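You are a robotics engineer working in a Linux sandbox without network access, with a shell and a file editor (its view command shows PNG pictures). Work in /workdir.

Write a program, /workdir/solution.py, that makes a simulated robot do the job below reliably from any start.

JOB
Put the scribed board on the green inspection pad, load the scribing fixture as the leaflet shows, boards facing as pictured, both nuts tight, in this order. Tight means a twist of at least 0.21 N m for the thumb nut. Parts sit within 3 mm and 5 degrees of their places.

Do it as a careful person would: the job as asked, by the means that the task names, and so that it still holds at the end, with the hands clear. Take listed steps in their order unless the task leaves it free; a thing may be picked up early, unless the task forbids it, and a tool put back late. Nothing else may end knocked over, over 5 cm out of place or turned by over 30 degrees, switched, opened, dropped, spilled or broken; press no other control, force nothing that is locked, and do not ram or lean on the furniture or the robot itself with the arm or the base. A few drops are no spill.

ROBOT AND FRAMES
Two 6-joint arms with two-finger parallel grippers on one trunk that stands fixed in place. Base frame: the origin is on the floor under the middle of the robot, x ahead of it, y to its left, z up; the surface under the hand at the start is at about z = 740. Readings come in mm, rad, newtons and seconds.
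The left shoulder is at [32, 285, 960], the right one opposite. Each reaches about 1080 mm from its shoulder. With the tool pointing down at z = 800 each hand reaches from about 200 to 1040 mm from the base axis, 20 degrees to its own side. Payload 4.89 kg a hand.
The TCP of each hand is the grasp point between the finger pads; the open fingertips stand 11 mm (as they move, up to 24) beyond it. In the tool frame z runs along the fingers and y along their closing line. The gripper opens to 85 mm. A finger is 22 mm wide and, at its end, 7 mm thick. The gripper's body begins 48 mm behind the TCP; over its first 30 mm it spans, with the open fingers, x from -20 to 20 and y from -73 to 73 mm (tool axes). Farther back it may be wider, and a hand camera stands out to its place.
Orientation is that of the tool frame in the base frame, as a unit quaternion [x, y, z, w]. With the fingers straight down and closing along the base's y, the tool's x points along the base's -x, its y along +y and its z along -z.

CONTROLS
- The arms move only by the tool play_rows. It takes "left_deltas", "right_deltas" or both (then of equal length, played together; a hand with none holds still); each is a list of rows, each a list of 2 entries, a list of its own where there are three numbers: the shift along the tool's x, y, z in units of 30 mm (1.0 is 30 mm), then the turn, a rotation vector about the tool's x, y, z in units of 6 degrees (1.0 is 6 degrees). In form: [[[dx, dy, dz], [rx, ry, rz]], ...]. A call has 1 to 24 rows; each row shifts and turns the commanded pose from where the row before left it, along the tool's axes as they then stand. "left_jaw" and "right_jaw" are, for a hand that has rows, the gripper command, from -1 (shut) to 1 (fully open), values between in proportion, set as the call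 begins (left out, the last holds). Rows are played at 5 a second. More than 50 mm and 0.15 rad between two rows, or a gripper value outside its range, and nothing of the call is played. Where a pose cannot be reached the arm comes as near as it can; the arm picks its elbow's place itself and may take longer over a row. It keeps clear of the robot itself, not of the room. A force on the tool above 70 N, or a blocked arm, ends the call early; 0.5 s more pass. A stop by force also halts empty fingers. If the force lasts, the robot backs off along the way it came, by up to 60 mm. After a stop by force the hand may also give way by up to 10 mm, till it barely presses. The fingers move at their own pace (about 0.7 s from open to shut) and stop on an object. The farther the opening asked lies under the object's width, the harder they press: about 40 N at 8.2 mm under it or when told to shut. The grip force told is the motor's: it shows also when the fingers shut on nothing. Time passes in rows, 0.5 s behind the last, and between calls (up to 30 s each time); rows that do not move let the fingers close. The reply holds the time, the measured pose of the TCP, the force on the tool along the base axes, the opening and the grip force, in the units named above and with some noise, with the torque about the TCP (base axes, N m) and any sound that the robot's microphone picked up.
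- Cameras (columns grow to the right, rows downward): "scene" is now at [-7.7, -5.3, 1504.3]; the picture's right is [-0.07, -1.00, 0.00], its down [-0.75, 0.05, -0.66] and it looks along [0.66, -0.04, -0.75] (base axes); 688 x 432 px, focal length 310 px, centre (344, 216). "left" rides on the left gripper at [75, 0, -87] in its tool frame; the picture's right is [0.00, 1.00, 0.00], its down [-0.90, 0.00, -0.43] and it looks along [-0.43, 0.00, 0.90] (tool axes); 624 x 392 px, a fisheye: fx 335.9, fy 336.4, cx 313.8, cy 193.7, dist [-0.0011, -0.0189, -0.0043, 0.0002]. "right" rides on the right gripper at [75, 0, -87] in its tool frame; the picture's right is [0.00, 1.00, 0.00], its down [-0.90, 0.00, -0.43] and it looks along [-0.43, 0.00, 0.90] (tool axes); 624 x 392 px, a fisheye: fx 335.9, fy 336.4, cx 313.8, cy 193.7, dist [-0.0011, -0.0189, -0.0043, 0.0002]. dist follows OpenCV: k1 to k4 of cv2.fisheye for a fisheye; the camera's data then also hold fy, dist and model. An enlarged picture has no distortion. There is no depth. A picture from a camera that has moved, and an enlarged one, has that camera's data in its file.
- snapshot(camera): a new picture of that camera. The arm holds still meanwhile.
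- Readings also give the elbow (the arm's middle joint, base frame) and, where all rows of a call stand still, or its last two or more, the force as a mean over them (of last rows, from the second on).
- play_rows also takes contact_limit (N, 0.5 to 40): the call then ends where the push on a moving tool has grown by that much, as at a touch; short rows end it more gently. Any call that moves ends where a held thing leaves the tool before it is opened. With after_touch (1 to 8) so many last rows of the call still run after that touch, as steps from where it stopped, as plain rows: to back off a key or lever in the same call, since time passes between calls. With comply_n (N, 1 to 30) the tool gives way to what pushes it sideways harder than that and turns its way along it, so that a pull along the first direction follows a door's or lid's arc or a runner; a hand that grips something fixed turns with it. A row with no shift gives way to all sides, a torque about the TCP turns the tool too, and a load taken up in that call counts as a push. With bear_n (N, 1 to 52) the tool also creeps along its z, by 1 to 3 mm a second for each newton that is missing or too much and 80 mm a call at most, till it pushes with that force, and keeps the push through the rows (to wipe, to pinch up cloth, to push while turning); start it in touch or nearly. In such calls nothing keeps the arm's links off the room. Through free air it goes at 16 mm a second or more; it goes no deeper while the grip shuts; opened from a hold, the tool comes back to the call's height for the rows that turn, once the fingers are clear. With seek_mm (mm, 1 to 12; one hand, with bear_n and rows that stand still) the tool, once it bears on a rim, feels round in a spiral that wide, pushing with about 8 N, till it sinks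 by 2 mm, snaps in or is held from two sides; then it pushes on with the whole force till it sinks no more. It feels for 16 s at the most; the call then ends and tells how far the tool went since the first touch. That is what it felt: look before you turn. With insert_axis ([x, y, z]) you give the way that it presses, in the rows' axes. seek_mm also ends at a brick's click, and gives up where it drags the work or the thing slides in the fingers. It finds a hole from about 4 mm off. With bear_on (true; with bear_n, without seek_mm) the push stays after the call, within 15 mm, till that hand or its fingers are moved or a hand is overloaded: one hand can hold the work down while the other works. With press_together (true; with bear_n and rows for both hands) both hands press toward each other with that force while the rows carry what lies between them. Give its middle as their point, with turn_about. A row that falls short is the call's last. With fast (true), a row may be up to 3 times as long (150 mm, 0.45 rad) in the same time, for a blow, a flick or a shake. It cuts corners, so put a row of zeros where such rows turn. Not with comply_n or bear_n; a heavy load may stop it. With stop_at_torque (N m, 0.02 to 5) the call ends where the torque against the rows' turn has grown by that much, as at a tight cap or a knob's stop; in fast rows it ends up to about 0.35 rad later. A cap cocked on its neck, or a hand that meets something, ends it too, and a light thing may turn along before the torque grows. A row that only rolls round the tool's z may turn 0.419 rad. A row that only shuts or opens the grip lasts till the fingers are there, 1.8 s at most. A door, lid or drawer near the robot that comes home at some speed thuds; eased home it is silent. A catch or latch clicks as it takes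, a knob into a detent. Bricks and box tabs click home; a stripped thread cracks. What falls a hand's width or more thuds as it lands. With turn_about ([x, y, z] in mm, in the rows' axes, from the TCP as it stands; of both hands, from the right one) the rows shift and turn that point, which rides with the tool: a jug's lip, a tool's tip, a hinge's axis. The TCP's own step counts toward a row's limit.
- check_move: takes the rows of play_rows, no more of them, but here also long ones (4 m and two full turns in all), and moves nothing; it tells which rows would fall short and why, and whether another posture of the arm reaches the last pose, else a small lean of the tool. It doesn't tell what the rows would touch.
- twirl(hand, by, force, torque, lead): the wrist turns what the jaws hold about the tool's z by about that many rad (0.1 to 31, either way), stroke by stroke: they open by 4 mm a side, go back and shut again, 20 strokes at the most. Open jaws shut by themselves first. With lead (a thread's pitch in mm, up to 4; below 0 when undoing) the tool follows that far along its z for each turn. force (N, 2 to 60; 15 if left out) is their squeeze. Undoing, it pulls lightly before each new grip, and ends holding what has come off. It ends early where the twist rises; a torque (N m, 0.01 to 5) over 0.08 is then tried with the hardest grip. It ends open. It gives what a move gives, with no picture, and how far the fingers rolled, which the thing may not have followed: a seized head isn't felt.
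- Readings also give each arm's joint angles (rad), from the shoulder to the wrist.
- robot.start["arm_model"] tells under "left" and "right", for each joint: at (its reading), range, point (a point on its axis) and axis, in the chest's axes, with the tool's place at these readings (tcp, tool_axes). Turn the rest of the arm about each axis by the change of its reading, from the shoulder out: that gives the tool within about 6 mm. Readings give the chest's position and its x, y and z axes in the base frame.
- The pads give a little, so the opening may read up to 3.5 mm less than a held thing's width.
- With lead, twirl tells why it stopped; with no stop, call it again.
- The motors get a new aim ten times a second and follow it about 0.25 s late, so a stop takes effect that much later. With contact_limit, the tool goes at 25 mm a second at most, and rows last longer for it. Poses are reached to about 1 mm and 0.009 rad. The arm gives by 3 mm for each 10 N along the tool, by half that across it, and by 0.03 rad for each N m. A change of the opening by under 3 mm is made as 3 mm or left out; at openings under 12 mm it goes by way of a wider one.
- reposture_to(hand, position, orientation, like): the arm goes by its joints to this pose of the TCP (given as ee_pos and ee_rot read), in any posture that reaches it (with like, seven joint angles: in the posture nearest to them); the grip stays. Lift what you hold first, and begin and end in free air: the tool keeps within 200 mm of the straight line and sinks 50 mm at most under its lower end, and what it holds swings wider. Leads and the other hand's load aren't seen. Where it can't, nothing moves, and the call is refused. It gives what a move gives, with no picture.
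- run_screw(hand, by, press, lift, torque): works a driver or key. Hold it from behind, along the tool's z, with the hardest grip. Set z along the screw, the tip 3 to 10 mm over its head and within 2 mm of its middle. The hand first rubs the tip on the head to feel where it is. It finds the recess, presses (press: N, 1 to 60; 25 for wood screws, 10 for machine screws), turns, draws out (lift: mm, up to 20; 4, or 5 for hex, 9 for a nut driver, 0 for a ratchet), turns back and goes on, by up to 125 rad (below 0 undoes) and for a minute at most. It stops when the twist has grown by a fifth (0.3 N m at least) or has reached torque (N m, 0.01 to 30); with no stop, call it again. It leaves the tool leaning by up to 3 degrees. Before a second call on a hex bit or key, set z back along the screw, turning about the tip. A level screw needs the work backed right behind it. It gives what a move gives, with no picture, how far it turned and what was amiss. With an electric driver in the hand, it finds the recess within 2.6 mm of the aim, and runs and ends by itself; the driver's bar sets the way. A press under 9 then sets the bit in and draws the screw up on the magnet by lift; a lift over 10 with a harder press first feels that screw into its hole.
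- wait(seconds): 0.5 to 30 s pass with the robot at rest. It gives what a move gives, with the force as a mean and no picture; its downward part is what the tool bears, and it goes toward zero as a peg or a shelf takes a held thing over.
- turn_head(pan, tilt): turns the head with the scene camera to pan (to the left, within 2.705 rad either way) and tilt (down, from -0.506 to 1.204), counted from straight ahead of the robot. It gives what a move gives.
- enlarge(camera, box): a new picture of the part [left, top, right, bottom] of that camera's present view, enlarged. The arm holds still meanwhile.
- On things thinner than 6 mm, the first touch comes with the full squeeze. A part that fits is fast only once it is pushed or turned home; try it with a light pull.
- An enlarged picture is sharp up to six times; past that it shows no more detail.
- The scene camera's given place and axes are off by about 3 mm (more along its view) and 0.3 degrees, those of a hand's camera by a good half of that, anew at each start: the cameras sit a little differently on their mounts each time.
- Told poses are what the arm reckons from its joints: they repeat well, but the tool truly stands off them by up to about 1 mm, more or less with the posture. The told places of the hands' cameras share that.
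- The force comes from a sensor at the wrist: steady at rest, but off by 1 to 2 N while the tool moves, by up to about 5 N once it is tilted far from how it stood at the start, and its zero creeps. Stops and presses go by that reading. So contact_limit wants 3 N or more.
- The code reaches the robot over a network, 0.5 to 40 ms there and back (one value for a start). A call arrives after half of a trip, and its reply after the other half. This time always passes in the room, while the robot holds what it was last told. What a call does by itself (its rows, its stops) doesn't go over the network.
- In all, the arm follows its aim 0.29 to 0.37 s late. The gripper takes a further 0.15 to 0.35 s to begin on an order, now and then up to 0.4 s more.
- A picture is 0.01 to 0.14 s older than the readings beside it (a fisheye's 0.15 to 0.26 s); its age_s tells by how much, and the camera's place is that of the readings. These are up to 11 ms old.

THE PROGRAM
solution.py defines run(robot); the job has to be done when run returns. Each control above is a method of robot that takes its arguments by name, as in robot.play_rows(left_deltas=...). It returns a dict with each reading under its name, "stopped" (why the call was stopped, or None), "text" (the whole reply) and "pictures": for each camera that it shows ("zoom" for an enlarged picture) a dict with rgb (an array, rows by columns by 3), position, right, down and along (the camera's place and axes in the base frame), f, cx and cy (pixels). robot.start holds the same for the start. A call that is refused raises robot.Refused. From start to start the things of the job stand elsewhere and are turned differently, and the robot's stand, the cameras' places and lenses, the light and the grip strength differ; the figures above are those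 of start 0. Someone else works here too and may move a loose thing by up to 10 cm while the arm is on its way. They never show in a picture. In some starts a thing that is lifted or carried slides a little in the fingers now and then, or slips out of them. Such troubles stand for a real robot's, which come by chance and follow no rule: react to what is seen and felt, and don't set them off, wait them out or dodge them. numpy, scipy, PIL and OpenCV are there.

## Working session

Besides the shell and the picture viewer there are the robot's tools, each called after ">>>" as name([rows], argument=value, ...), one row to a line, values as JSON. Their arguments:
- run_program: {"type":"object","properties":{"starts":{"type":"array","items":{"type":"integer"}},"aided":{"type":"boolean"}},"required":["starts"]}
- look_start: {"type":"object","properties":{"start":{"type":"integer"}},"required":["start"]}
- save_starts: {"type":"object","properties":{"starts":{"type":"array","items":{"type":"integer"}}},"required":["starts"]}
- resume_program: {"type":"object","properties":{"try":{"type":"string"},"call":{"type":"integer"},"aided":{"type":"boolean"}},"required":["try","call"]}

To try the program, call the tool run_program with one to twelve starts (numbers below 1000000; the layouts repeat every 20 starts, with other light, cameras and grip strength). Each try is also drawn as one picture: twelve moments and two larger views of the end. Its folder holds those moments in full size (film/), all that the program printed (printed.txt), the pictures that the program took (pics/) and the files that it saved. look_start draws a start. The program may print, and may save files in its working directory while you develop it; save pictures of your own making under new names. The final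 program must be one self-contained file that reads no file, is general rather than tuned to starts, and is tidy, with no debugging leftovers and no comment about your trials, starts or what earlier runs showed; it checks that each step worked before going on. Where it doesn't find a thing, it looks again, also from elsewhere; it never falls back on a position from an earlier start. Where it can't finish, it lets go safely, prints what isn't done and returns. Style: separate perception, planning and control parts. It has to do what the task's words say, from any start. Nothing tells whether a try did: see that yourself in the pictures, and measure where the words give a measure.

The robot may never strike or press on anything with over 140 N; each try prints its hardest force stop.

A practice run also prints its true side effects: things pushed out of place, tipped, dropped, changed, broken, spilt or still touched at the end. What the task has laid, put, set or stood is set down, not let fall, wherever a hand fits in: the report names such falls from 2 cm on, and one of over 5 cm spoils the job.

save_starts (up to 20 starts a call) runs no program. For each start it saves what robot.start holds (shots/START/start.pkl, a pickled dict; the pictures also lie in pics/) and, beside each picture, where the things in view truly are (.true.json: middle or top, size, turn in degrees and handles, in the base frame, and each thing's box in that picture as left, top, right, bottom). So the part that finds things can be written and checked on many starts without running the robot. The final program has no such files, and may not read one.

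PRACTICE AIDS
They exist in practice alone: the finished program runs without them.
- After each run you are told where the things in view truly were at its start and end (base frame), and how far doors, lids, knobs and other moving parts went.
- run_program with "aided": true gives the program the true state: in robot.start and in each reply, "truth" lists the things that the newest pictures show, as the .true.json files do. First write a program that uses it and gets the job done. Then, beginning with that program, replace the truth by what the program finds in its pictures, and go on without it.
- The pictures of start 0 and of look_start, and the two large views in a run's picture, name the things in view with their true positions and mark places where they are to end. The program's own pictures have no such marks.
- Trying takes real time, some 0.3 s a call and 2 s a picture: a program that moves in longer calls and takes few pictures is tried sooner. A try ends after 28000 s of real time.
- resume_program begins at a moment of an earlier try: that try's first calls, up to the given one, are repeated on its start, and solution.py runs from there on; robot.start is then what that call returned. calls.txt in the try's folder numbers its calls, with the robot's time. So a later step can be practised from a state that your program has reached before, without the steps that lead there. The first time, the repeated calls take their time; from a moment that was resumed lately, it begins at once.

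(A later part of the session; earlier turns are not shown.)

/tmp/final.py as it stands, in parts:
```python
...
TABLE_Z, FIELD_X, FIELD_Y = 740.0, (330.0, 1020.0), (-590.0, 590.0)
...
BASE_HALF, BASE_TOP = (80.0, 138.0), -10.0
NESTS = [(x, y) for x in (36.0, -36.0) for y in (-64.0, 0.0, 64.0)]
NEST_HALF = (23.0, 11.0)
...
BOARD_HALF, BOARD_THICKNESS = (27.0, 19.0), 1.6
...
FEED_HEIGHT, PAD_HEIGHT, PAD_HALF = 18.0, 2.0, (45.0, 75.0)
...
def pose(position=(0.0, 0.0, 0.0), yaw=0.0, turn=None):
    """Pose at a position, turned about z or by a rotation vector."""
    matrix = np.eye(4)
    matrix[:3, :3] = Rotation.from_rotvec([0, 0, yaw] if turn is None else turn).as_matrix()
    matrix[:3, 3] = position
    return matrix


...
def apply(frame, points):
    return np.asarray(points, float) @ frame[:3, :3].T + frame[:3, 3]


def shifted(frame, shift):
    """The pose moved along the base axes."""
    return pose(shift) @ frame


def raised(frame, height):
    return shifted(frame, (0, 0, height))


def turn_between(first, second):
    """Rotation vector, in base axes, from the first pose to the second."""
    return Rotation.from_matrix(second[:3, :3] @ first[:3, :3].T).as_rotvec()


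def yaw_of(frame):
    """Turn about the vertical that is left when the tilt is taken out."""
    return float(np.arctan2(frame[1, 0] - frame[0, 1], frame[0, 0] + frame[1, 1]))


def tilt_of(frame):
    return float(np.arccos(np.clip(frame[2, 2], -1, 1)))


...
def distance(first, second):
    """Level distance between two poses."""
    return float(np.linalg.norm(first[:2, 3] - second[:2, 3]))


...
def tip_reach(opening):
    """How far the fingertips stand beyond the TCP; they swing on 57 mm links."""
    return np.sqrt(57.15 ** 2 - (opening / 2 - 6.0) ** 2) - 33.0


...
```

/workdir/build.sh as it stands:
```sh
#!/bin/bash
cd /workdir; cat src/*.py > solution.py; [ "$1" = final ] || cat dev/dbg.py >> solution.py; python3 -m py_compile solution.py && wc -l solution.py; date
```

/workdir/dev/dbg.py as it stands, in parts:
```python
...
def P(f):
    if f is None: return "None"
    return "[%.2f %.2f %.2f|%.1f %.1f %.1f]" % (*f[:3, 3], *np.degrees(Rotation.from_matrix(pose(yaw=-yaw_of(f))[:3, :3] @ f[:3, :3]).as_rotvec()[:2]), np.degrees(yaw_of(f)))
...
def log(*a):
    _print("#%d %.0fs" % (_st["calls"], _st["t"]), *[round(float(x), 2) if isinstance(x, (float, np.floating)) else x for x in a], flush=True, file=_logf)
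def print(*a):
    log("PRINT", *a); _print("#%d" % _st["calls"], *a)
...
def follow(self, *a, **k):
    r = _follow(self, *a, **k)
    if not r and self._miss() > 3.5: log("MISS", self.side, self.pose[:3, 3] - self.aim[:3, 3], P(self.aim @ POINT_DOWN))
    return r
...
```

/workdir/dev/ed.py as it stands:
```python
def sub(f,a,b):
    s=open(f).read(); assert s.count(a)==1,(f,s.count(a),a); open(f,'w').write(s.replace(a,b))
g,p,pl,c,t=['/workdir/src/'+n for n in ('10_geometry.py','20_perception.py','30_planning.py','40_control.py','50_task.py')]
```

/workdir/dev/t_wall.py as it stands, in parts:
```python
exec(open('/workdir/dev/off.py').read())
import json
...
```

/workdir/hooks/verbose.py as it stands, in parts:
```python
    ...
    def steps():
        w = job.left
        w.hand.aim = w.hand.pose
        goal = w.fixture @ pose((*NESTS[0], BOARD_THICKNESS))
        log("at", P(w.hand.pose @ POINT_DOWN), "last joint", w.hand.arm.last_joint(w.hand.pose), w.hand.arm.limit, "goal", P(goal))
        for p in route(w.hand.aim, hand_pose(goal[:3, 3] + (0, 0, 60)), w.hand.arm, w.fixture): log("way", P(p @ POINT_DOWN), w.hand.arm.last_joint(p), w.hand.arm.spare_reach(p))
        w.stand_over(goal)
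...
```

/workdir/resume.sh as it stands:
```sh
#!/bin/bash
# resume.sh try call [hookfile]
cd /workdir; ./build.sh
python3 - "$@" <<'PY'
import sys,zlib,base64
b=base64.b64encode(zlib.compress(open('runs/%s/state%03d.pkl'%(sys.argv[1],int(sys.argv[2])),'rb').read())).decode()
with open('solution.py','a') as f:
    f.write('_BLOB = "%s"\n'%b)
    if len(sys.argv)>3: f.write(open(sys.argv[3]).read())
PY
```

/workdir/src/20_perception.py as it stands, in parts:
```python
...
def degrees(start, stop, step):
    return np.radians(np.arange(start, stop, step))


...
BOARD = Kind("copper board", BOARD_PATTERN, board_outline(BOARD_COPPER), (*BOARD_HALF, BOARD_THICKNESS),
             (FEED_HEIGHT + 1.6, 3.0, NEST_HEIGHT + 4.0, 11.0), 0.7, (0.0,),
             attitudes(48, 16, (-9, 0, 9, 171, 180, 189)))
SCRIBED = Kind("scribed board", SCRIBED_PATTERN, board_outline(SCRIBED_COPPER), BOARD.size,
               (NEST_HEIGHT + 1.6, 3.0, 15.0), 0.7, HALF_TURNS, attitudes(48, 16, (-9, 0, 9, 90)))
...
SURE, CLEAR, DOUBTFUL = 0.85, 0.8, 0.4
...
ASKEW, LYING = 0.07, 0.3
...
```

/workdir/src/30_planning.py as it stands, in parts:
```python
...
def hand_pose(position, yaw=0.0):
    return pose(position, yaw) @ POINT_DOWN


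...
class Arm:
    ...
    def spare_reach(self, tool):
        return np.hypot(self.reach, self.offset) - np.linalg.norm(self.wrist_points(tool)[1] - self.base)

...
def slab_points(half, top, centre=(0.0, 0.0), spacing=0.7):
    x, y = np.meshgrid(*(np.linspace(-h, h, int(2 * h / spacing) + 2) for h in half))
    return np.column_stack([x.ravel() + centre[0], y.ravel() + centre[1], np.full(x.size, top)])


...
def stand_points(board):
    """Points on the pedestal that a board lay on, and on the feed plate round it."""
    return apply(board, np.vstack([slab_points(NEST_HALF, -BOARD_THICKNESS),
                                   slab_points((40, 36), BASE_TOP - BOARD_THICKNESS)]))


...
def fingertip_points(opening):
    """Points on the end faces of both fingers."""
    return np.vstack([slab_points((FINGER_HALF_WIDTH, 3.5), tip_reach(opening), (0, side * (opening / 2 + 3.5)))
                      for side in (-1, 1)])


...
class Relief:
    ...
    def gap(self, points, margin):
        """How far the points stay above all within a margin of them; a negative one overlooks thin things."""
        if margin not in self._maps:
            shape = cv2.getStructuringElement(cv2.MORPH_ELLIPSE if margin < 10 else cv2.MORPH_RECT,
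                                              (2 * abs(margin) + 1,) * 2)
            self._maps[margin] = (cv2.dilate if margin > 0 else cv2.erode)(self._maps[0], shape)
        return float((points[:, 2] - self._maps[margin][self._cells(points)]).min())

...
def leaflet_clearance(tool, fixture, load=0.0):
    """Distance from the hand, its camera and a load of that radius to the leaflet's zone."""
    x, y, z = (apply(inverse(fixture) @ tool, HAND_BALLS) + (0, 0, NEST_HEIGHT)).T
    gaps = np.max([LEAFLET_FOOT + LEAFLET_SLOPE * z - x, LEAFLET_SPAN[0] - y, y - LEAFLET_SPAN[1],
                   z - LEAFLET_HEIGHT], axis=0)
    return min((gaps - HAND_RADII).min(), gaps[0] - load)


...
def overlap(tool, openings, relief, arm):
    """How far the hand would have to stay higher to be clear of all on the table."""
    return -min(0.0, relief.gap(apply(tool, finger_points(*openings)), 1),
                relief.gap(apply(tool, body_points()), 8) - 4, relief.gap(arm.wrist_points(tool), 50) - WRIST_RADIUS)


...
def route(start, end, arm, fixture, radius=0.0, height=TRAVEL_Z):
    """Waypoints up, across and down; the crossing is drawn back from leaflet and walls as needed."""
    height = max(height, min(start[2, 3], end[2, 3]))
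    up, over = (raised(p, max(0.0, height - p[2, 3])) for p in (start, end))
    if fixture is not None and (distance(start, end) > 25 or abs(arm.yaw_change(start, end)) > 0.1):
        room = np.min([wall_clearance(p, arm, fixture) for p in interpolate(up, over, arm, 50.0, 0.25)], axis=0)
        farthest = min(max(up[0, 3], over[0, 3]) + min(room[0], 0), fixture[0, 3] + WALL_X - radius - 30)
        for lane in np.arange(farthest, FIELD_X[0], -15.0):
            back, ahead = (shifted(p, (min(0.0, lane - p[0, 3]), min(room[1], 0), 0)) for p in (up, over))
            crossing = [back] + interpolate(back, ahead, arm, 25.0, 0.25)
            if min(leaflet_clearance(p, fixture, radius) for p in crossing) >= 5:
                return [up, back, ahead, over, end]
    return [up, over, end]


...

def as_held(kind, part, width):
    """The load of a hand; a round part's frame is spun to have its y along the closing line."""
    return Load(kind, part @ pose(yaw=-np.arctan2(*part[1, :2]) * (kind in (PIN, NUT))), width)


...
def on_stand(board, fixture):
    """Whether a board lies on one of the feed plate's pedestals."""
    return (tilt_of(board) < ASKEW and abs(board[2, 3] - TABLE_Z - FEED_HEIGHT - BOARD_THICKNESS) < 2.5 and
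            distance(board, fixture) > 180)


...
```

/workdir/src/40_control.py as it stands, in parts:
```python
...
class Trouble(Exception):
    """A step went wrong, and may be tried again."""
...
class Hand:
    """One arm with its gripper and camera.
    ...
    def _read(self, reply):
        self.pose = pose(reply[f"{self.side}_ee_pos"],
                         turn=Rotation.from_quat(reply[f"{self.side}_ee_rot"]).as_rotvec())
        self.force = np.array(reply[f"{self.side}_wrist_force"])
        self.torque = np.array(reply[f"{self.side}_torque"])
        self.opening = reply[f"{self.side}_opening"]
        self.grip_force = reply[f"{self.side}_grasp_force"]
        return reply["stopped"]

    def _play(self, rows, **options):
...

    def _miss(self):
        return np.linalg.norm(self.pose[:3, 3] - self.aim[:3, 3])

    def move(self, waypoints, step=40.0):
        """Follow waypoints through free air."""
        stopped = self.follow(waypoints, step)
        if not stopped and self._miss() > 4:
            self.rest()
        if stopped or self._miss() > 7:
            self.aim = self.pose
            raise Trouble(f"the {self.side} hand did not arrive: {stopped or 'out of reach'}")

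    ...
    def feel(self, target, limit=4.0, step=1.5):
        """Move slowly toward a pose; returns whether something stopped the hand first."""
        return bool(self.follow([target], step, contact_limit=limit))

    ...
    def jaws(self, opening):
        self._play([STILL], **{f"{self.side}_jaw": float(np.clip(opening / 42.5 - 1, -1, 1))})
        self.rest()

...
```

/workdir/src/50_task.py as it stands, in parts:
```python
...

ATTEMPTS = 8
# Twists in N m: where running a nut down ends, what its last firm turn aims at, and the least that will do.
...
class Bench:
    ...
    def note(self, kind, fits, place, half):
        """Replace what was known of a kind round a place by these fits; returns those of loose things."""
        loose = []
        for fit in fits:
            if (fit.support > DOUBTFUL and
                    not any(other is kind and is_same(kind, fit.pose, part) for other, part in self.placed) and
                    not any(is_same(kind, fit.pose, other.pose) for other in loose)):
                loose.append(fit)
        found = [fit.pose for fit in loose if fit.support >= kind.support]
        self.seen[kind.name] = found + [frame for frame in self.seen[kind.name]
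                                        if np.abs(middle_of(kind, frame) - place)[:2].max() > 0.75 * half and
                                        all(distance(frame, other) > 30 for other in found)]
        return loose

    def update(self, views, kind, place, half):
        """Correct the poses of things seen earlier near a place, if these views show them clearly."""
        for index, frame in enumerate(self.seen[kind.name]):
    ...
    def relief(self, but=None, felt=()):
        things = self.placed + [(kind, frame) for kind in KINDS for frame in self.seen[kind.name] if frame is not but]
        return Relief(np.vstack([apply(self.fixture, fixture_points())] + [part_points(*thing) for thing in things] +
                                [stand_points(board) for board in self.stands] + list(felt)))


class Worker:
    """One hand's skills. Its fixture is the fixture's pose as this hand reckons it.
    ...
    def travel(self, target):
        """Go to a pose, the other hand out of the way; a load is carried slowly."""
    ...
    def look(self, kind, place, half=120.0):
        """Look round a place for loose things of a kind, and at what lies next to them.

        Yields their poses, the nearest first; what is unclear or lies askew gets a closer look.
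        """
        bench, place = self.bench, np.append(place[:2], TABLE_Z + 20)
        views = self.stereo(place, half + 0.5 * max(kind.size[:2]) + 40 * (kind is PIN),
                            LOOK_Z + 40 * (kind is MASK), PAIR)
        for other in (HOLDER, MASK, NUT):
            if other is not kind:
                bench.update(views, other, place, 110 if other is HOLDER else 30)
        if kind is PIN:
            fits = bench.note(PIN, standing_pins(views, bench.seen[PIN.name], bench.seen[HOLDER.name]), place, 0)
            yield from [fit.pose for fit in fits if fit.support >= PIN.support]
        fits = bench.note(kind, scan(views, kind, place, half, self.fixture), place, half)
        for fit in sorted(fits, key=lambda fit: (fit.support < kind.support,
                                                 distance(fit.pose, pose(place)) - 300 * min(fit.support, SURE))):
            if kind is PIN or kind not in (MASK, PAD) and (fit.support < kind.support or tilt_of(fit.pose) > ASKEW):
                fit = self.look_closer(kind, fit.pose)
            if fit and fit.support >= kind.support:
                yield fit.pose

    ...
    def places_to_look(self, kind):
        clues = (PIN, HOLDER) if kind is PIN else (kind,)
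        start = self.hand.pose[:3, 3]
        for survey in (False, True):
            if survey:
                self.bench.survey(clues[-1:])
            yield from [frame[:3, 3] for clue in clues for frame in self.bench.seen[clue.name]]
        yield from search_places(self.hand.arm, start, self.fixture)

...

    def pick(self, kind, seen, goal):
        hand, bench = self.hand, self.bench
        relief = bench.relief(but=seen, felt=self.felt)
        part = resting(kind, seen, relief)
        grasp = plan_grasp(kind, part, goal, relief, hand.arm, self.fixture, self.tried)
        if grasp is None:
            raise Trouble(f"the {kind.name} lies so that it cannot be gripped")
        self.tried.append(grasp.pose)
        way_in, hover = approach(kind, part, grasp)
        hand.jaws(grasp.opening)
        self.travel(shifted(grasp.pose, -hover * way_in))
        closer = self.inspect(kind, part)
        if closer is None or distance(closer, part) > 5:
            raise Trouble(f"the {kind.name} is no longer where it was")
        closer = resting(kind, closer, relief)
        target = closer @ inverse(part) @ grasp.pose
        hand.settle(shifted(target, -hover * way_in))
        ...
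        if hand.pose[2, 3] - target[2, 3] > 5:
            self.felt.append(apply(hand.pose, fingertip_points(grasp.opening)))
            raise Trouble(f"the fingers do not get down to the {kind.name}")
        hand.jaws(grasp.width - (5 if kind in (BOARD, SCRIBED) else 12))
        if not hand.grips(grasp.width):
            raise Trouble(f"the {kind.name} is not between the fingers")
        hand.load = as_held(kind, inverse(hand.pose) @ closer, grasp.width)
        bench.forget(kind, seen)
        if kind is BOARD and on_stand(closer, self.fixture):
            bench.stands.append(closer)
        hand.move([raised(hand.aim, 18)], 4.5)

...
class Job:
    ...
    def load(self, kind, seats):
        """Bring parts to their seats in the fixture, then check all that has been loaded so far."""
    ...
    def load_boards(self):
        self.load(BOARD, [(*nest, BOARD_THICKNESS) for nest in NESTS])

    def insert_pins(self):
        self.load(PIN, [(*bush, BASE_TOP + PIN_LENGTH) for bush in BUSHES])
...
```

```bash
cd /workdir && sed -n '330,705p' src/20_perception.py
```

```text
def standing_pin_outline(eye):
    """The chamfered head and the upper flanks; the mirror-like rest shows no dependable edges."""
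    return ([arc_edges((0, 0, -PIN_CHAMFER), PIN_RADIUS, "grey", 0, 36),
             arc_edges((0, 0, 0), PIN_RADIUS - PIN_CHAMFER, "grey", 0, 36)] +
            cylinder_edges(eye, PIN_RADIUS, -PIN_CHAMFER, -28.0, "grey", 0, 2.0)[2:])


def lying_pin_outline(eye):
    """The flanks, and the near side of the rims at both ends."""
    ends = -PIN_CHAMFER, PIN_CHAMFER - PIN_LENGTH
    rims = [arc_edges((0, 0, end), PIN_RADIUS, "grey", 0, 16, np.arctan2(eye[1], eye[0]), 1.0) for end in ends]
    return ([rim._replace(outward=rim.outward + (0, 0, 5)) for rim in rims] +
            cylinder_edges(eye, PIN_RADIUS, *ends, "grey", 0, 1.5)[2:])


def outline_in_view(view, frame, outline):
    """The points of an outline that a view can show, and which of all points they are.

    With them come their pixels, the outward normals in the picture, their channels and signs.
    """
    parts = [e for e in outline(apply(inverse(frame), view.eye)) if len(e.points)]
    points, along, outward = (np.vstack([e[k] for e in parts]) for k in range(3))
    names = np.concatenate([[e.channel] * len(e.points) for e in parts])
    signs = np.concatenate([[e.sign] * len(e.points) for e in parts])
    seen = view.sees(apply(frame, points))
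    points, along, outward, names, signs = (a[seen] for a in (points, along, outward, names, signs))
    pixels = view.project(apply(frame, points))
    normals = (view.project(apply(frame, points + 0.05 * along)) - pixels)[:, ::-1] * (1, -1)
    normals /= np.linalg.norm(normals, axis=1, keepdims=True) + 1e-12
    normals *= np.sign(np.sum(normals * (view.project(apply(frame, points + 0.05 * outward)) - pixels), 1))[:, None]
    return seen, points, pixels, normals, names, signs


def find_edge_points(view, frame, outline, reach):
    """Search the picture across each visible outline point for its edge.

    Returns which points are visible and, for those, the points, the pixels found,
    the normals in the picture, the edges' signs and which of them have an edge.
    """
    seen, points, pixels, normals, names, signs = outline_in_view(view, frame, outline)
    tangents = normals[:, ::-1] * (1, -1)
    span = int(np.ceil(reach * view.scale(frame[:3, 3]))) + 2
    steps = np.arange(-span - 1, span + 2)
    profiles = np.zeros((len(points), len(steps)))
    for name in set(names):
        rows = names == name
        for aside in (-2, 0, 2):
            middle = pixels[rows] + aside * tangents[rows]
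            profiles[rows] += sample(view.channel(name), middle[:, None] + steps[:, None] * normals[rows, None]) / 3
    slopes = profiles[:, :-2] - profiles[:, 2:]
    slopes = np.where(signs[:, None] == 0, abs(slopes), slopes * signs[:, None])
    peaks = (slopes[:, 1:-1] >= slopes[:, :-2]) & (slopes[:, 1:-1] >= slopes[:, 2:])
    merit = peaks * slopes[:, 1:-1] * np.exp(-(steps[2:-2] / span) ** 2)
    best, rows = merit.argmax(1) + 1, np.arange(len(points))
    before, peak, after = slopes[rows, best - 1], slopes[rows, best], slopes[rows, best + 1]
    offsets = steps[best + 1] + np.clip(0.5 * (before - after) / (before - 2 * peak + after - 1e-9), -1, 1)
    found = (merit.max(1, initial=0) > 0) & (peak > np.where(signs == 0, 3.0, 6.0))
    return seen, points, pixels + offsets[:, None] * normals, normals, signs, found


def fit_outline(views, outline, start, freedom, reaches):
    """Move a pose till its outline lies on the edges in the pictures.

    freedom gives how far the pose may be off at the start: shifts along and
    turns about its own axes. Support is the share of the visible outline with an edge.
    """
    freedom = np.append(freedom, 0.5)
    change, support = np.zeros(7), 0.0

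    def placed(values):
        return start @ pose(values[:3], turn=values[3:6])

    for reach in reaches:
        searches = [(view, *find_edge_points(view, placed(change), outline, reach)) for view in views]
        found = np.concatenate([search[-1] for search in searches])
        if found.sum() < 15:
            return Fit(start, 0.0, 0.0)
        pixel = 1.0 / np.mean([view.scale(start[:3, 3]) for view in views])

        def misses(values):
            frame = placed(values)
            return pixel * np.concatenate(
                [np.sum((view.project(apply(frame, points)) - pixels) * normals, 1) + signs * values[6]
                 for view, _, points, pixels, normals, signs, _ in searches])[found]

        width = max(0.2 * reach, 0.7 * pixel)
        for _ in range(4):
            miss = misses(change)
            slopes = np.column_stack([(misses(change + step) - miss) / 1e-5 for step in 1e-5 * np.eye(7)])
            weights = 1.0 / (1.0 + (miss / width) ** 2) ** 2 / (3 * width) ** 2
            normal = slopes.T @ (slopes * weights[:, None]) + np.diag(freedom ** -2.0)
            change = change - np.linalg.solve(normal, slopes.T @ (weights * miss) + change / freedom ** 2)
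        support = np.sum(abs(misses(change)) < max(0.25, 1.2 * pixel)) / len(found)
    return Fit(placed(change), float(support), np.mean([search[1].mean() for search in searches]))


def sweep(views, outline, middle, attitudes, places, cell):
    """Slide an outline over the pictures; for each attitude its best pose, the best of all first.

    middle is the point of the part that is tried round each of the places.
    """
    shifts = np.mgrid[-5:6, -5:6].reshape(2, -1).T * cell
    centres = places[:, None] + np.pad(shifts, ((0, 0), (0, 1)))
    moves = [view.project(centres) - view.project(places)[:, None] for view in views]
    results = []
    for attitude in attitudes:
        frame = attitude @ pose(-middle)
        scores, count = np.zeros(centres.shape[:2]), 0
        for view, move in zip(views, moves):
            seen, points, _, normals, names, signs = outline_in_view(view, shifted(frame, places.mean(0)), outline)
            count += len(seen)
            every = slice(None, None, len(points) // 70 + 1)
            if len(points):
                pixels = view.project(apply(frame, points[every]) + places[:, None])[:, None] + move[:, :, None]
                blur = round(0.6 * cell * view.scale(places.mean(0)), 1)
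                slopes = sample(view.gradient(names[0], blur), pixels.reshape(scores.size, -1, 2))
                falls = -np.einsum("ijk,jk->ij", slopes, normals[every].astype(np.float32))
                falls = np.where(signs[every] == 0, abs(falls), falls * signs[every])
                scores += falls.mean(1).reshape(scores.shape) * len(points)
        best = np.unravel_index(scores.argmax(), scores.shape)
        results.append(Match(scores[best] / count, shifted(frame, centres[best])))
    return sorted(results, key=lambda result: -result.score)


def locate_fixture(view, rough):
    """The fixture's pose as one close view shows it, or None."""
    pattern = FIXTURE_PATTERN._replace(step=1.0, yaws=yaw_of(rough) + degrees(-4, 5, 1), least=0.4)
    return next((found.pose for found in match(view, pattern, rough[:3, 3], (30, 30), 100)), None)


def find_dots(view, fixture):
    """The nests' dark dots that this view shows: their indices and their pixels."""
    indices, pixels = [], []
    for index in np.flatnonzero(view.sees(apply(fixture, NEST_DOTS))):
        frame = fixture @ pose(NEST_DOTS[index])
        patch, points = view.rectify("grey", frame, (6.0, 6.0), 0.15)
        level = np.median(patch)
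        darkest = np.unravel_index(cv2.GaussianBlur(patch, (0, 0), 5).argmin(), patch.shape)
        radius = np.linalg.norm(points - points[darkest], axis=-1)
        ring = patch[(radius > 2.2) & (radius < 3.0)]
        if (abs(points[darkest]).max() > 3.8 or patch[darkest] > 0.7 * level or
                ring.min() < 0.8 * level or level < 90):
            continue
        weights = np.clip(0.9 * ring.mean() - patch, 0, None) * (radius < 2.2)
        indices.append(index)
        pixels.append(view.project(apply(frame, np.tensordot(weights, points, 2) / weights.sum())))
    return np.array(indices, int), np.array(pixels).reshape(-1, 2)


def calibrate(sightings, fixture):
    """Camera mounting error and fixture pose from the dots in several views.

    The fixture's height is taken as given, and the arm may be a little off in each view.
    Returns both and the typical miss in mm.
    """
    def unpack(values):
        return (pose(values[:3], turn=values[3:6]),
                fixture @ pose((values[6], values[7], 0), turn=values[8:11]))

    def misses(values):
        mount, frame = unpack(values)
        rows = []
        for (view, indices, pixels), error in zip(sightings, values[11:].reshape(-1, 6)):
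            local = apply(inverse(view.told @ mount) @ frame @ pose(error[:3], turn=error[3:]), NEST_DOTS[indices])
            rows.append((to_pixels(view.lens, local) - pixels) / view.scale(frame[:3, 3]))
        return np.concatenate(rows).ravel()

    spread = np.array([2, 2, 3, 0.003, 0.003, 0.003, 20, 20, 0.002, 0.002, 0.2] +
                      [0.25, 0.25, 0.25, 0.001, 0.001, 0.001] * len(sightings))
    values = least_squares(lambda v: np.append(np.arcsinh(misses(v) / 0.1), v / spread), np.zeros(len(spread)),
                           x_scale=spread).x
    return (*unpack(values), float(np.median(abs(misses(values)))))


# ---- The kinds of things -----------------------------------------------------

def attitudes(most, step, yaws=(0,)):
    """Turns that spread a part's z evenly within an angle of the vertical; all in degrees."""
    turns = [(0.0, 0.0, 0.0)]
    for tilt in degrees(step, most + 1, step):
        ways = np.linspace(0, 2 * np.pi, int(360 * np.sin(tilt) / step) + 1, endpoint=False)
        turns += [(tilt * np.cos(way), tilt * np.sin(way), 0.0) for way in ways]
    return [pose(turn=turn) @ pose(yaw=np.radians(yaw)) for turn in turns for yaw in yaws]


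# size: half extents and height; heights: over the table, where its top is likely to be;
# support: the least share of its outline that has to show; twins: the turns about z that
# leave it the same; attitudes: how it may lie after a fall, from its pattern's pose.
Kind = namedtuple("Kind", "name pattern outline size heights support twins attitudes")

HALF_TURNS, ANY_TURN = (0.0, np.pi), tuple(degrees(0, 360, 5))
BOARD = Kind("copper board", BOARD_PATTERN, board_outline(BOARD_COPPER), (*BOARD_HALF, BOARD_THICKNESS),
             (FEED_HEIGHT + 1.6, 3.0, NEST_HEIGHT + 4.0, 11.0), 0.7, (0.0,),
             attitudes(48, 16, (-9, 0, 9, 171, 180, 189)))
SCRIBED = Kind("scribed board", SCRIBED_PATTERN, board_outline(SCRIBED_COPPER), BOARD.size,
               (NEST_HEIGHT + 1.6, 3.0, 15.0), 0.7, HALF_TURNS, attitudes(48, 16, (-9, 0, 9, 90)))
PIN = Kind("locating pin", PIN_PATTERN, standing_pin_outline, (PIN_RADIUS, PIN_RADIUS, PIN_LENGTH),
           (10.0,), 0.5, ANY_TURN,
           [pose(yaw=yaw) @ pose(turn=(0, tilt, 0)) for yaw in degrees(-15, 16, 5) for tilt in degrees(45, 136, 15)])
MASK = Kind("window mask", MASK_PATTERN, mask_outline, (*MASK_HALF, MASK_HEIGHT),
            (MASK_HEIGHT, 20.0, 35.0), 0.75, HALF_TURNS, attitudes(28, 7, (-6, -3, 0, 3, 6)))
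NUT = Kind("thumb nut", NUT_PATTERN, nut_outline, (NUT_RADIUS, NUT_RADIUS, NUT_HEIGHT),
           (NUT_HEIGHT + 3.0, NUT_HEIGHT + 14.0, 45.0), 0.5, ANY_TURN, attitudes(180, 18))
HOLDER = Kind("pin holder", HOLDER_PATTERN, holder_outline, (*HOLDER_HALF, HOLDER_HEIGHT),
              (HOLDER_HEIGHT,), 0.8, HALF_TURNS, [])
PAD = Kind("inspection pad", PAD_PATTERN, pad_outline, (*PAD_HALF, PAD_HEIGHT), (PAD_HEIGHT,), 0.5, HALF_TURNS, [])
KINDS = (BOARD, SCRIBED, PIN, MASK, NUT, HOLDER, PAD)

# How far a pose may be off before a fit: shifts along its axes, turns about them.
ON_TABLE = (3.0, 3.0, 0.5, 0.003, 0.003, 0.05)
NEARBY = (2.0, 2.0, 4.0, 0.03, 0.03, 0.05)
ANYHOW = (4.0, 4.0, 8.0, 0.2, 0.2, 0.1)
SLIDING = (0.5, 1.0, 5.0, 0.01, 0.01, 0.01)
ROLLING = (0.5, 2.0, 2.0, 0.05, 0.005, 0.001)

# The support from which a fit needs no second thought, overrides an earlier one, or is worth a closer look.
SURE, CLEAR, DOUBTFUL = 0.85, 0.8, 0.4
# The tilts from which a part counts as askew, and a pin as lying.
ASKEW, LYING = 0.07, 0.3


def box_points(kind, frame, margin=7.0):
    """Corners of a box round a part."""
    half_x, half_y, height = kind.size
    return apply(frame, corners(half_x + margin, half_y + margin, (margin, -height - margin)))


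def middle_of(kind, frame=np.eye(4)):
    return apply(frame, (0, 0, -kind.size[2] / 2))


def outline_of(kind, frame):
    return lying_pin_outline if kind is PIN and tilt_of(frame) > LYING else kind.outline


def steel_share(view, pin):
    """The share of a lying pin's face that is grey and the same all along it; none if it runs on past an end."""
    x, y, _ = apply(inverse(pin), view.eye)
    depths = np.append(np.arange(4, PIN_LENGTH - 3, 1.5), (-5, PIN_LENGTH + 5))
    angle, depth = np.meshgrid(np.arctan2(y, x) + np.linspace(-0.9, 0.9, 9), depths)
    points = apply(pin, np.stack([PIN_RADIUS * np.cos(angle), PIN_RADIUS * np.sin(angle), -depth], -1))
    colours = sample(view.rgb, view.project(points))
    grey = colours.mean(-1)
    plain = (abs(grey / np.median(grey, axis=0) - 1) < 0.15) & (np.ptp(colours, axis=-1) < 0.2 * grey)
    return np.mean(plain[:-2] | ~view.sees(points[:-2])) * (plain[-2:].mean(1).max() < 0.8)


def fit_part(views, kind, start, freedom, reaches):
    return fit_outline(views, outline_of(kind, start), start, freedom, reaches)


def fit_pin(views, expected, freedom):
    """The two rims of a pin's head are easily taken for each other, so the fit starts from several places."""
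    best, steps = Fit(expected, 0.0, 0.0), 1.3 * np.array([0, -1, 1, -3, 3, -5, 5, -7, 7])
    for shift in product(*[steps[abs(steps) < 1.9 * free] for free in freedom[:3]]):
        if best.support < 0.7:
            fit = fit_part(views, PIN, expected @ pose(shift), freedom, (3, 2, 1, 0.5))
            best = fit if fit.support > best.support + 0.03 else best
    return best


def measure(view, kind, expected, guided=False):
    """The pose of a part that should be near the expected one, or None.

    A pin shows too little to tell all of its pose: it either rests on something
    or, guided by the fingers or a bush, can only be off along its length.
    """
    if kind is PIN:
        fit = fit_pin([view], expected, SLIDING if guided else ROLLING if tilt_of(expected) > LYING else ON_TABLE)
    else:
        fit = fit_part([view], kind, expected, NEARBY, (2, 1, 0.5))
        if fit.support < SURE or tilt_of(inverse(expected) @ fit.pose) > 0.03:
            wider = fit_part([view], kind, expected, ANYHOW, (6, 4, 2, 2, 1, 1, 0.5))
            fit = wider if wider.support > fit.support + 0.03 else fit
    return fit.pose if fit.support >= kind.support else None


def explain(views, view, kind, hint):
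    """The best fit for a pattern found in one of the views: lying level if it does, else anyhow."""
    def starts():
        if kind is not PIN:
            for height in kind.heights:
                yield pose(view.at_height(hint[:3, 3], TABLE_Z + height), yaw_of(hint))
        cell = max(1.5, 0.035 * kind.size[1])
        places = np.array([view.at_height(hint[:3, 3], z) for z in np.arange(TABLE_Z + 2, TABLE_Z + 52, 2.5 * cell)])
        turns = [pose(yaw=yaw_of(hint)) @ turn for turn in kind.attitudes]
        outline = lying_pin_outline if kind is PIN else kind.outline
        for found in sweep(views, outline, middle_of(kind), turns, places, cell)[:8]:
            yield found.pose

    best = Fit(hint, 0.0, 0.0)
    for start in starts():
        fit = fit_part(views, kind, start, ANYHOW if kind.attitudes else ON_TABLE, (4, 3, 2, 1, 0.6))
        if kind is PIN:
            steel = np.mean([steel_share(other, fit.pose) for other in views]) > 0.87
            fit = Fit(righted(fit.pose), min(1.35 * fit.support, 1.0) * steel, fit.visible)
        if TABLE_Z - 6 < middle_of(kind, fit.pose)[2] < TABLE_Z + 70:
            best = max(best, fit._replace(support=fit.support * min(fit.visible / 0.75, 1)), key=lambda f: f.support)
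        if best.support > 0.92:
            break
    return best


def covers(view, kind, part, hint):
    """Whether a part accounts for a pattern found in a view."""
    middle = middle_of(kind, part)
    offset = apply(inverse(part), view.at_height(hint[:3, 3], middle[2])) - middle_of(kind)
    return np.all(abs(offset) < np.array(kind.size) * (1, 1, 0.5) + 5)


def on_bench(view, frame, fixture):
    """Whether something seen can be a real thing on this table."""
    x, y = frame[:2, 3] - fixture[:2, 3]
    return (TABLE_X[0] + 25 < x < TABLE_X[1] - 25 and TABLE_Y[0] + 25 < y < TABLE_Y[1] - 25 and
            not shown_on_leaflet(view, frame[:3, 3], fixture))


def is_decoy(view, kind, hint, fixture):
    """Whether a pattern is a picture on the leaflet, a brass bush or the steel of fence or studs."""
    def on_fixture(height):
        return apply(inverse(fixture), view.at_height(hint[:3, 3], fixture[2, 3] + height))[:2]

    steel = [(np.mean(FENCE_X), 0, 14, BASE_HALF[1])] + [(*stud, 9, 9) for stud in STUDS]
    return (not on_bench(view, hint, fixture) or
            kind is NUT and in_rectangles(*on_fixture(BUSH_TOP), [(*bush, 8, 8) for bush in BUSHES]) or
            kind is PIN and in_rectangles(*on_fixture(STUD_TOP / 2), steel))


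def recognise(views, kind, centre, half, fixture):
    """Fits, the best first, for whatever looks like a part of this kind round a place."""
    level, apart = (*centre[:2], TABLE_Z + kind.heights[0]), max(1.4 * min(kind.size[:2]), 12)
    lenient = kind.pattern._replace(least=kind.pattern.least / 2)
    hints = [(found, view) for view in views for found in match(view, lenient, level, (half, half), apart)[:12]]
    fits, doubts = [], 0
    for (_, hint), view in sorted(hints, key=lambda pair: -pair[0].score):
        if (doubts < 8 and view.sees(hint[:3, 3]) and not is_decoy(view, kind, hint, fixture) and
                not any(covers(view, kind, fit.pose, hint) for fit in fits)):
            fits.append(explain(views, view, kind, hint))
            doubts += fits[-1].support < kind.support
    return sorted(fits, key=lambda fit: -fit.support)


def pin_heads(views, centre, half, fixture):
    """Poses at which two views agree on a small bright disc, as high as an upright pin's head."""
    level = (*centre[:2], TABLE_Z + PIN_LENGTH)
    sight_lines = [[np.array([view.at_height(found.pose[:3, 3], level[2] + rise) for rise in range(-3, 32)])
                    for found in match(view, HEAD_PATTERN, level, (half, half), 8)[:15]] for view in views[:2]]
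    heads = []
    for first, second in product(*sight_lines):
        gaps = np.linalg.norm(first - second, axis=1)
        head = pose((first + second)[gaps.argmin()] / 2)
        if (gaps.min() < 1.2 and on_bench(views[0], head, fixture) and
                all(distance(head, fixture @ pose((*stud, 0))) > 8 for stud in STUDS)):
            heads.append(head)
    return heads


def standing_pins(views, guesses, holders=()):
    """Fits for pins that stand about where they are guessed to be, or in the holes of a holder."""
    holes = [pose(apply(holder, (side * along, 0, HOLDER_FLOOR + PIN_LENGTH - HOLDER_HEIGHT)))
             for holder in holders for side in (-1, 1) for along in HOLDER_HOLES]
    fits = ([fit_part(views, PIN, hole, (1, 1, 1, 0.02, 0.02, 0.001), (2, 1, 0.6)) for hole in holes] +
            [fit_pin(views, levelled(guess), (2, 2, 3, 0.02, 0.02, 0.001))
             for guess in guesses if tilt_of(guess) < LYING])
    return [fit for fit in fits if fit.visible > 0.5]


def scan(views, kind, centre, half, fixture, guesses=()):
    """Fits, the best first, for parts of a kind round a place, however they stand or lie."""
    fits = recognise(views, kind, centre, half, fixture)
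    if kind is PIN:
        fits += standing_pins(views, [*guesses, *pin_heads(views, centre, half, fixture)])
    return sorted(fits, key=lambda fit: -fit.support)
```

```bash
cd /workdir && python3 - <<'E'
import json,glob,numpy as np
for s in (0,2,4,18):
    f=sorted(glob.glob(f'shots/{s}/**/*scene*.true.json',recursive=True))[0]
    d=json.load(open(f)); d=d if isinstance(d,list) else d.get('things',d)
    fp=[t for t in d if 'feed' in t['name']][0]; print(fp)
    a=np.radians(fp['yaw']); R=np.array([[np.cos(a),np.sin(a)],[-np.sin(a),np.cos(a)]])
    print([ (np.round(R@(np.array(t['centre'][:2])-fp['centre'][:2]),1).tolist(), t['centre'][2], round(t['yaw']-fp['yaw'],1)) for t in d if 'copper' in t['name']])
E
cat dev/ed.py
```

```text
{'name': 'feed plate', 'centre': [617.0, 343.0, 749.0], 'size': [200.0, 150.0, 18.0], 'yaw': -115.0, 'tilt': 0, 'foot_top_z': [740.0, 758.0], 'box': [176, 208, 259, 262]}
[([-64.3, 36.2], 759.0, 2.0), ([-0.4, 36.2], 759.0, 178.0), ([63.6, 36.3], 759.0, -3.0), ([-63.6, -36.3], 759.0, 183.0), ([-0.1, -35.3], 759.0, 1.0), ([63.9, -35.3], 759.0, 177.0)]
{'name': 'feed plate', 'centre': [609.0, 306.0, 749.0], 'size': [200.0, 150.0, 18.0], 'yaw': -121.0, 'tilt': 0, 'foot_top_z': [740.0, 758.0], 'box': [209, 205, 291, 265]}
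[([-63.8, 36.3], 759.0, 2.0), ([0.3, 36.4], 759.0, 178.0), ([64.5, 36.4], 759.0, -3.0), ([-63.6, -35.9], 759.0, 183.0), ([0.5, -35.8], 759.0, 1.0), ([64.7, -35.8], 759.0, 177.0)]
{'name': 'feed plate', 'centre': [793.0, 255.0, 749.0], 'size': [200.0, 150.0, 18.0], 'yaw': -90.0, 'tilt': 0, 'foot_top_z': [740.0, 758.0], 'box': [200, 200, 269, 239]}
[([-65.0, 35.0], 759.0, 2.0), ([-1.0, 36.0], 759.0, 178.0), ([63.0, 36.0], 759.0, -3.0), ([-64.0, -37.0], 759.0, 183.0), ([-0.0, -36.0], 759.0, 1.0), ([64.0, -36.0], 759.0, 177.0)]
{'name': 'feed plate', 'centre': [711.0, 328.0, 749.0], 'size': [200.0, 150.0, 18.0], 'yaw': -112.0, 'tilt': 0, 'foot_top_z': [740.0, 758.0], 'box': [217, 187, 285, 230]}
[([-64.0, 35.6], 759.0, 2.0), ([0.6, 35.8], 759.0, 178.0), ([64.3, 35.7], 759.0, -3.0), ([-63.9, -36.6], 759.0, 183.0), ([0.7, -36.4], 759.0, 1.0), ([64.0, -35.6], 759.0, 177.0)]
def sub(f,a,b):
    s=open(f).read(); assert s.count(a)==1,(f,s.count(a),a); open(f,'w').write(s.replace(a,b))
g,p,pl,c,t=['/workdir/src/'+n for n in ('10_geometry.py','20_perception.py','30_planning.py','40_control.py','50_task.py')]
```

```bash
cd /workdir && cp -r src src_bak_4 && cat > /tmp/e1.py <<'E'
import sys; sys.path.insert(0,'/workdir/dev')
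from ed import *
# routes within reach
sub(pl,'''the crossing is drawn back from leaflet and walls as needed."""''','''the crossing is drawn back to be in reach and clear of leaflet and walls."""''')
sub(pl,'''            if min(leaflet_clearance(p, fixture, radius) for p in crossing) >= 5:
''','''            if all(leaflet_clearance(p, fixture, radius) >= 5 and arm.spare_reach(p) >= 8 for p in crossing):
''')
# shortfall
sub(c,'''        return reply["stopped"]
''','''        return reply["stopped"] or ("out of reach" if "out of reach" in reply["text"] else None)
''')
sub(c,'''    def _miss(self):
        return np.linalg.norm(self.pose[:3, 3] - self.aim[:3, 3])
''','''    def _miss(self):
        """How far the hand is off its aim; a turn counts as much as it moves the wrist."""
        return max(np.linalg.norm(self.pose[:3, 3] - self.aim[:3, 3]),
                   100 * np.linalg.norm(turn_between(self.pose, self.aim)))
''')
sub(c,'''{stopped or 'out of reach'}''','''{stopped or 'it is off its aim'}''')
# stands
sub(pl,'''    return apply(board, np.vstack([slab_points(NEST_HALF, -BOARD_THICKNESS),
                                   slab_points((40, 36), BASE_TOP - BOARD_THICKNESS)]))
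''','''    return apply(pose((*board[:2, 3], TABLE_Z + FEED_HEIGHT), yaw_of(board)),
                 np.vstack([slab_points(NEST_HALF, 0.0), slab_points((40, 36), BASE_TOP)]))
''')
sub(pl,'that a board lay on,','that a board was seen on,')
sub(t,'''        if kind is BOARD and on_stand(closer, self.fixture):
            bench.stands.append(closer)
''','')
sub(t,'''                                        all(distance(frame, other) > 30 for other in found)]
        return loose
''','''                                        all(distance(frame, other) > 30 for other in found)]
        self.stands += [frame for frame in found if kind is BOARD and on_stand(frame, self.fixture) and
                        all(distance(frame, stand) > 45 for stand in self.stands)]
        return loose
''')
# order
sub(t,'''        Yields their poses, the nearest first; what is unclear or lies askew gets a closer look.
''','''        Yields their poses, the nearest first; what is unclear or lies askew gets a closer look.
        Boards count from the fixture, so that none has to be carried over another.
''')
sub(t,'''        for fit in sorted(fits, key=lambda fit: (fit.support < kind.support,
                                                 distance(fit.pose, pose(place)) - 300 * min(fit.support, SURE))):
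''','''        near = self.fixture if kind is BOARD else pose(place)
        for fit in sorted(fits, key=lambda fit: (fit.support < kind.support,
                                                 distance(fit.pose, near) - 300 * min(fit.support, SURE))):
''')
sub(t,'''            yield from [frame[:3, 3] for clue in clues for frame in self.bench.seen[clue.name]]
''','''            self.bench.seen[BOARD.name].sort(key=lambda board: distance(board, self.fixture))
            yield from [frame[:3, 3] for clue in clues for frame in self.bench.seen[clue.name]]
''')
sub(t,'''for nest in NESTS])

    def insert_pins''','''for nest in sorted(NESTS, key=lambda nest: nest[1])])

    def insert_pins''')
# sliding
sub(pl,'''def as_held(kind, part, width):''','''def plan_sliding(board, relief):
    """The shift that takes a board on a bare top to where the fingers have room beside it, or None."""
    face = apply(board, slab_points(np.subtract(BOARD_HALF, 1.5), 0.0, spacing=2.0))
    middle = apply(board, [(0, 0, -BOARD_THICKNESS)])
    sides = [apply(board @ pose((0, 0, -tip_reach(width)), yaw), fingertip_points(width)[::7])
             for yaw, width in ((0.0, 2 * BOARD_HALF[1] + 6), (np.pi / 2, 2 * BOARD_HALF[0] + 6))]

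    def room(shift):
        return max(sum(relief.gap(tips + shift, margin) > 0 for margin in (1, 3, 6, 9, 15, 25)) for tips in sides)

    best, best_merit = None, room(0.0)
    for way, length in product(degrees(0, 360, 15), range(6, 90, 3)):
        path = np.outer(np.arange(3, length + 1, 3), (np.cos(way), np.sin(way), 0))
        merit = room(path[-1]) - 0.02 * length
        if merit > best_merit and all(relief.gap(face + shift, 0) > 0 and relief.gap(middle + shift, -13) < 2.5
                                      for shift in path):
            best, best_merit = path[-1], merit
    return best


def as_held(kind, part, width):''')
sub(t,'''        self.tried.append(grasp.pose)
''','''        if kind in (BOARD, SCRIBED) and overlap(grasp.pose, (grasp.width, grasp.opening), relief, hand.arm) > 0.3:
            self.slide_clear(kind, part, relief)
        self.tried.append(grasp.pose)
''')
sub(t,'''    def pick(self, kind, seen, goal):
''','''    def slide_clear(self, kind, board, relief):
        """If there is a way, draw a hemmed-in board into the open under the shut fingertips."""
        hand, shift = self.hand, plan_sliding(board, relief) if tilt_of(board) < ASKEW else None
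        if shift is None:
            return
        on_top = hand_pose(board[:3, 3] + (0, 0, tip_reach(0)))
        hand.jaws(0)
        self.travel(raised(on_top, 15))
        if hand.feel(raised(on_top, -5)):
            hand.follow([shifted(hand.aim, shift)], 3.0, bear_n=6)
        hand.aim = hand.pose
        hand.move([raised(hand.aim, 20)], 8.0)
        raise Trouble(f"the {kind.name} had to be slid clear")

    def pick(self, kind, seen, goal):
''')
sub(t,'ATTEMPTS = 8','ATTEMPTS = 10')
E
python3 /tmp/e1.py && ./build.sh && cat >> dev/dbg.py <<'E'
_plan_sliding = plan_sliding
def plan_sliding(b, r):
    t = _time.process_time(); s = _plan_sliding(b, r); log("sliding", P(b), s, "cpu", _time.process_time() - t); return s
_read2 = Hand._read
def read2(self, reply):
    r = _read2(self, reply)
    if "out of reach" in reply["text"]: log("REACH", [l for l in reply["text"].split("\n") if "out of reach" in l])
    return r
Hand._read = read2
E
ls runs/041_start2/state* runs/041_start18/state* | tr '\n' ' '; cat hooks/none.py
```

```text
2214 solution.py
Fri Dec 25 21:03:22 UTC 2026
runs/041_start18/state048.pkl runs/041_start18/state064.pkl runs/041_start18/state073.pkl runs/041_start18/state101.pkl runs/041_start18/state109.pkl runs/041_start18/state138.pkl runs/041_start18/state160.pkl runs/041_start18/state166.pkl runs/041_start18/state181.pkl runs/041_start18/state189.pkl runs/041_start18/state217.pkl runs/041_start18/state233.pkl runs/041_start18/state241.pkl runs/041_start18/state257.pkl runs/041_start18/state263.pkl runs/041_start18/state279.pkl runs/041_start18/state288.pkl runs/041_start18/state303.pkl runs/041_start18/state311.pkl runs/041_start18/state324.pkl runs/041_start18/state332.pkl runs/041_start18/state346.pkl runs/041_start18/state354.pkl runs/041_start18/state369.pkl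 runs/041_start18/state378.pkl runs/041_start2/state048.pkl runs/041_start2/state083.pkl runs/041_start2/state092.pkl runs/041_start2/state109.pkl runs/041_start2/state115.pkl runs/041_start2/state151.pkl runs/041_start2/state159.pkl runs/041_start2/state186.pkl runs/041_start2/state217.pkl runs/041_start2/state235.pkl runs/041_start2/state241.pkl runs/041_start2/state256.pkl runs/041_start2/state262.pkl runs/041_start2/state290.pkl runs/041_start2/state317.pkl runs/041_start2/state346.pkl runs/041_start2/state362.pkl runs/041_start2/state368.pkl runs/041_start2/state383.pkl runs/041_start2/state389.pkl runs/041_start2/state402.pkl runs/041_start2/state408.pkl runs/041_start2/state423.pkl runs/041_start2/state429.pkl runs/041_start2/state442.pkl runs/041_start2/state448.pkl runs/041_start2/state462.pkl runs/041_start2/state468.pkl runs/041_start2/state484.pkl runs/041_start2/state490.pkl def _HOOK(job):
    job.left.felt, job.right.felt = [], []
```

```bash
cd /workdir && cat > hooks/skip.py <<'E'
def _HOOK(job):
    job.left.felt, job.right.felt = [], []
    fetch = Worker.fetch
    def skipping(self, kind, goal, *a, **k):
        if not any(o is kind and distance(f, goal) < 8 for o, f in self.bench.placed): fetch(self, kind, goal, *a, **k)
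    Worker.fetch = skipping
    job.steps = job.steps[:1]
E
./resume.sh 041_start2 241 hooks/skip.py
```

```text
2223 solution.py
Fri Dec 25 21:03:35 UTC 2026
```

>>> resume_program(try="041_start2", call=241, aided=true)

```text
start 2: the program ran to its end; ended at 603 s after 175 calls; force stops 0; side effects: none; picture: runs/043_start2/film.png
truly, at the start (base frame, mm): scribed board middle [679.0, 30.0, 765.0], turned -90.0 degrees; green inspection pad top [565.0, 30.0, 742.0], turned 90.0 degrees; small copper board middle [673.0, 342.0, 759.0], turned -119.0 degrees; small copper board middle [640.0, 287.0, 759.0], turned 57.0 degrees; small copper board middle [607.0, 232.0, 759.0], turned -124.0 degrees; small copper board middle [611.0, 379.0, 759.0], turned 62.0 degrees; small copper board middle [578.0, 324.0, 759.0], turned -120.0 degrees; small copper board middle [545.0, 269.0, 759.0], turned 56.0 degrees; window mask middle [865.0, -351.0, 755.0], turned 123.0 degrees; locating pin middle [607.0, -133.0, 766.0], turned 111.0 degrees; locating pin middle [623.0, -175.0, 766.0], turned 111.0 degrees; thumb nut middle [741.0, -78.0, 761.0], turned -73.0 degrees; thumb nut middle [638.0, -310.0, 747.0], turned 12.0 degrees; pin holder middle [633.0, -200.0, 748.0], turned -69.0 degrees; feed plate middle [609.0, 306.0, 749.0], turned -121.0 degrees; leaflet middle [924.0, 58.0, 873.0], turned -88.0 degrees
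truly, at the end (base frame, mm): scribed board middle [565.0, 30.0, 743.0], turned 90.0 degrees; green inspection pad top [565.0, 30.0, 742.0], turned 90.0 degrees; small copper board middle [673.0, 342.0, 759.0], turned -119.0 degrees; small copper board middle [640.0, 287.0, 759.0], turned 57.0 degrees; small copper board middle [607.0, 232.0, 759.0], turned -124.0 degrees; small copper board middle [751.0, 30.0, 765.0], turned -90.0 degrees; small copper board middle [677.0, 200.0, 741.0], turned -103.0 degrees; small copper board middle [751.0, -34.0, 765.0], turned -90.0 degrees; window mask middle [865.0, -351.0, 755.0], turned 123.0 degrees; locating pin middle [607.0, -133.0, 766.0], turned 111.0 degrees; locating pin middle [623.0, -175.0, 766.0], turned 111.0 degrees; thumb nut middle [515.0, -170.0, 747.0], turned -58.0 degrees; thumb nut middle [638.0, -310.0, 747.0], turned 12.0 degrees; feed plate middle [609.0, 306.0, 749.0], turned -121.0 degrees
#253 Trying again: the copper board had to be slid clear
#271 Trying again: the copper board had to be slid clear
#289 Trying again: the copper board had to be slid clear
#307 Trying again: the copper board had to be slid clear
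#325 Trying again: the copper board had to be slid clear
#343 Trying again: the copper board had to be slid clear
#361 Trying again: the copper board had to be slid clear
#379 Trying again: the copper board had to be slid clear
#397 Trying again: the copper board had to be slid clear
#415 Trying again: the copper board had to be slid clear
#415 Stopped: the copper board had to be slid clear. Not done: six boards in the nests.
```

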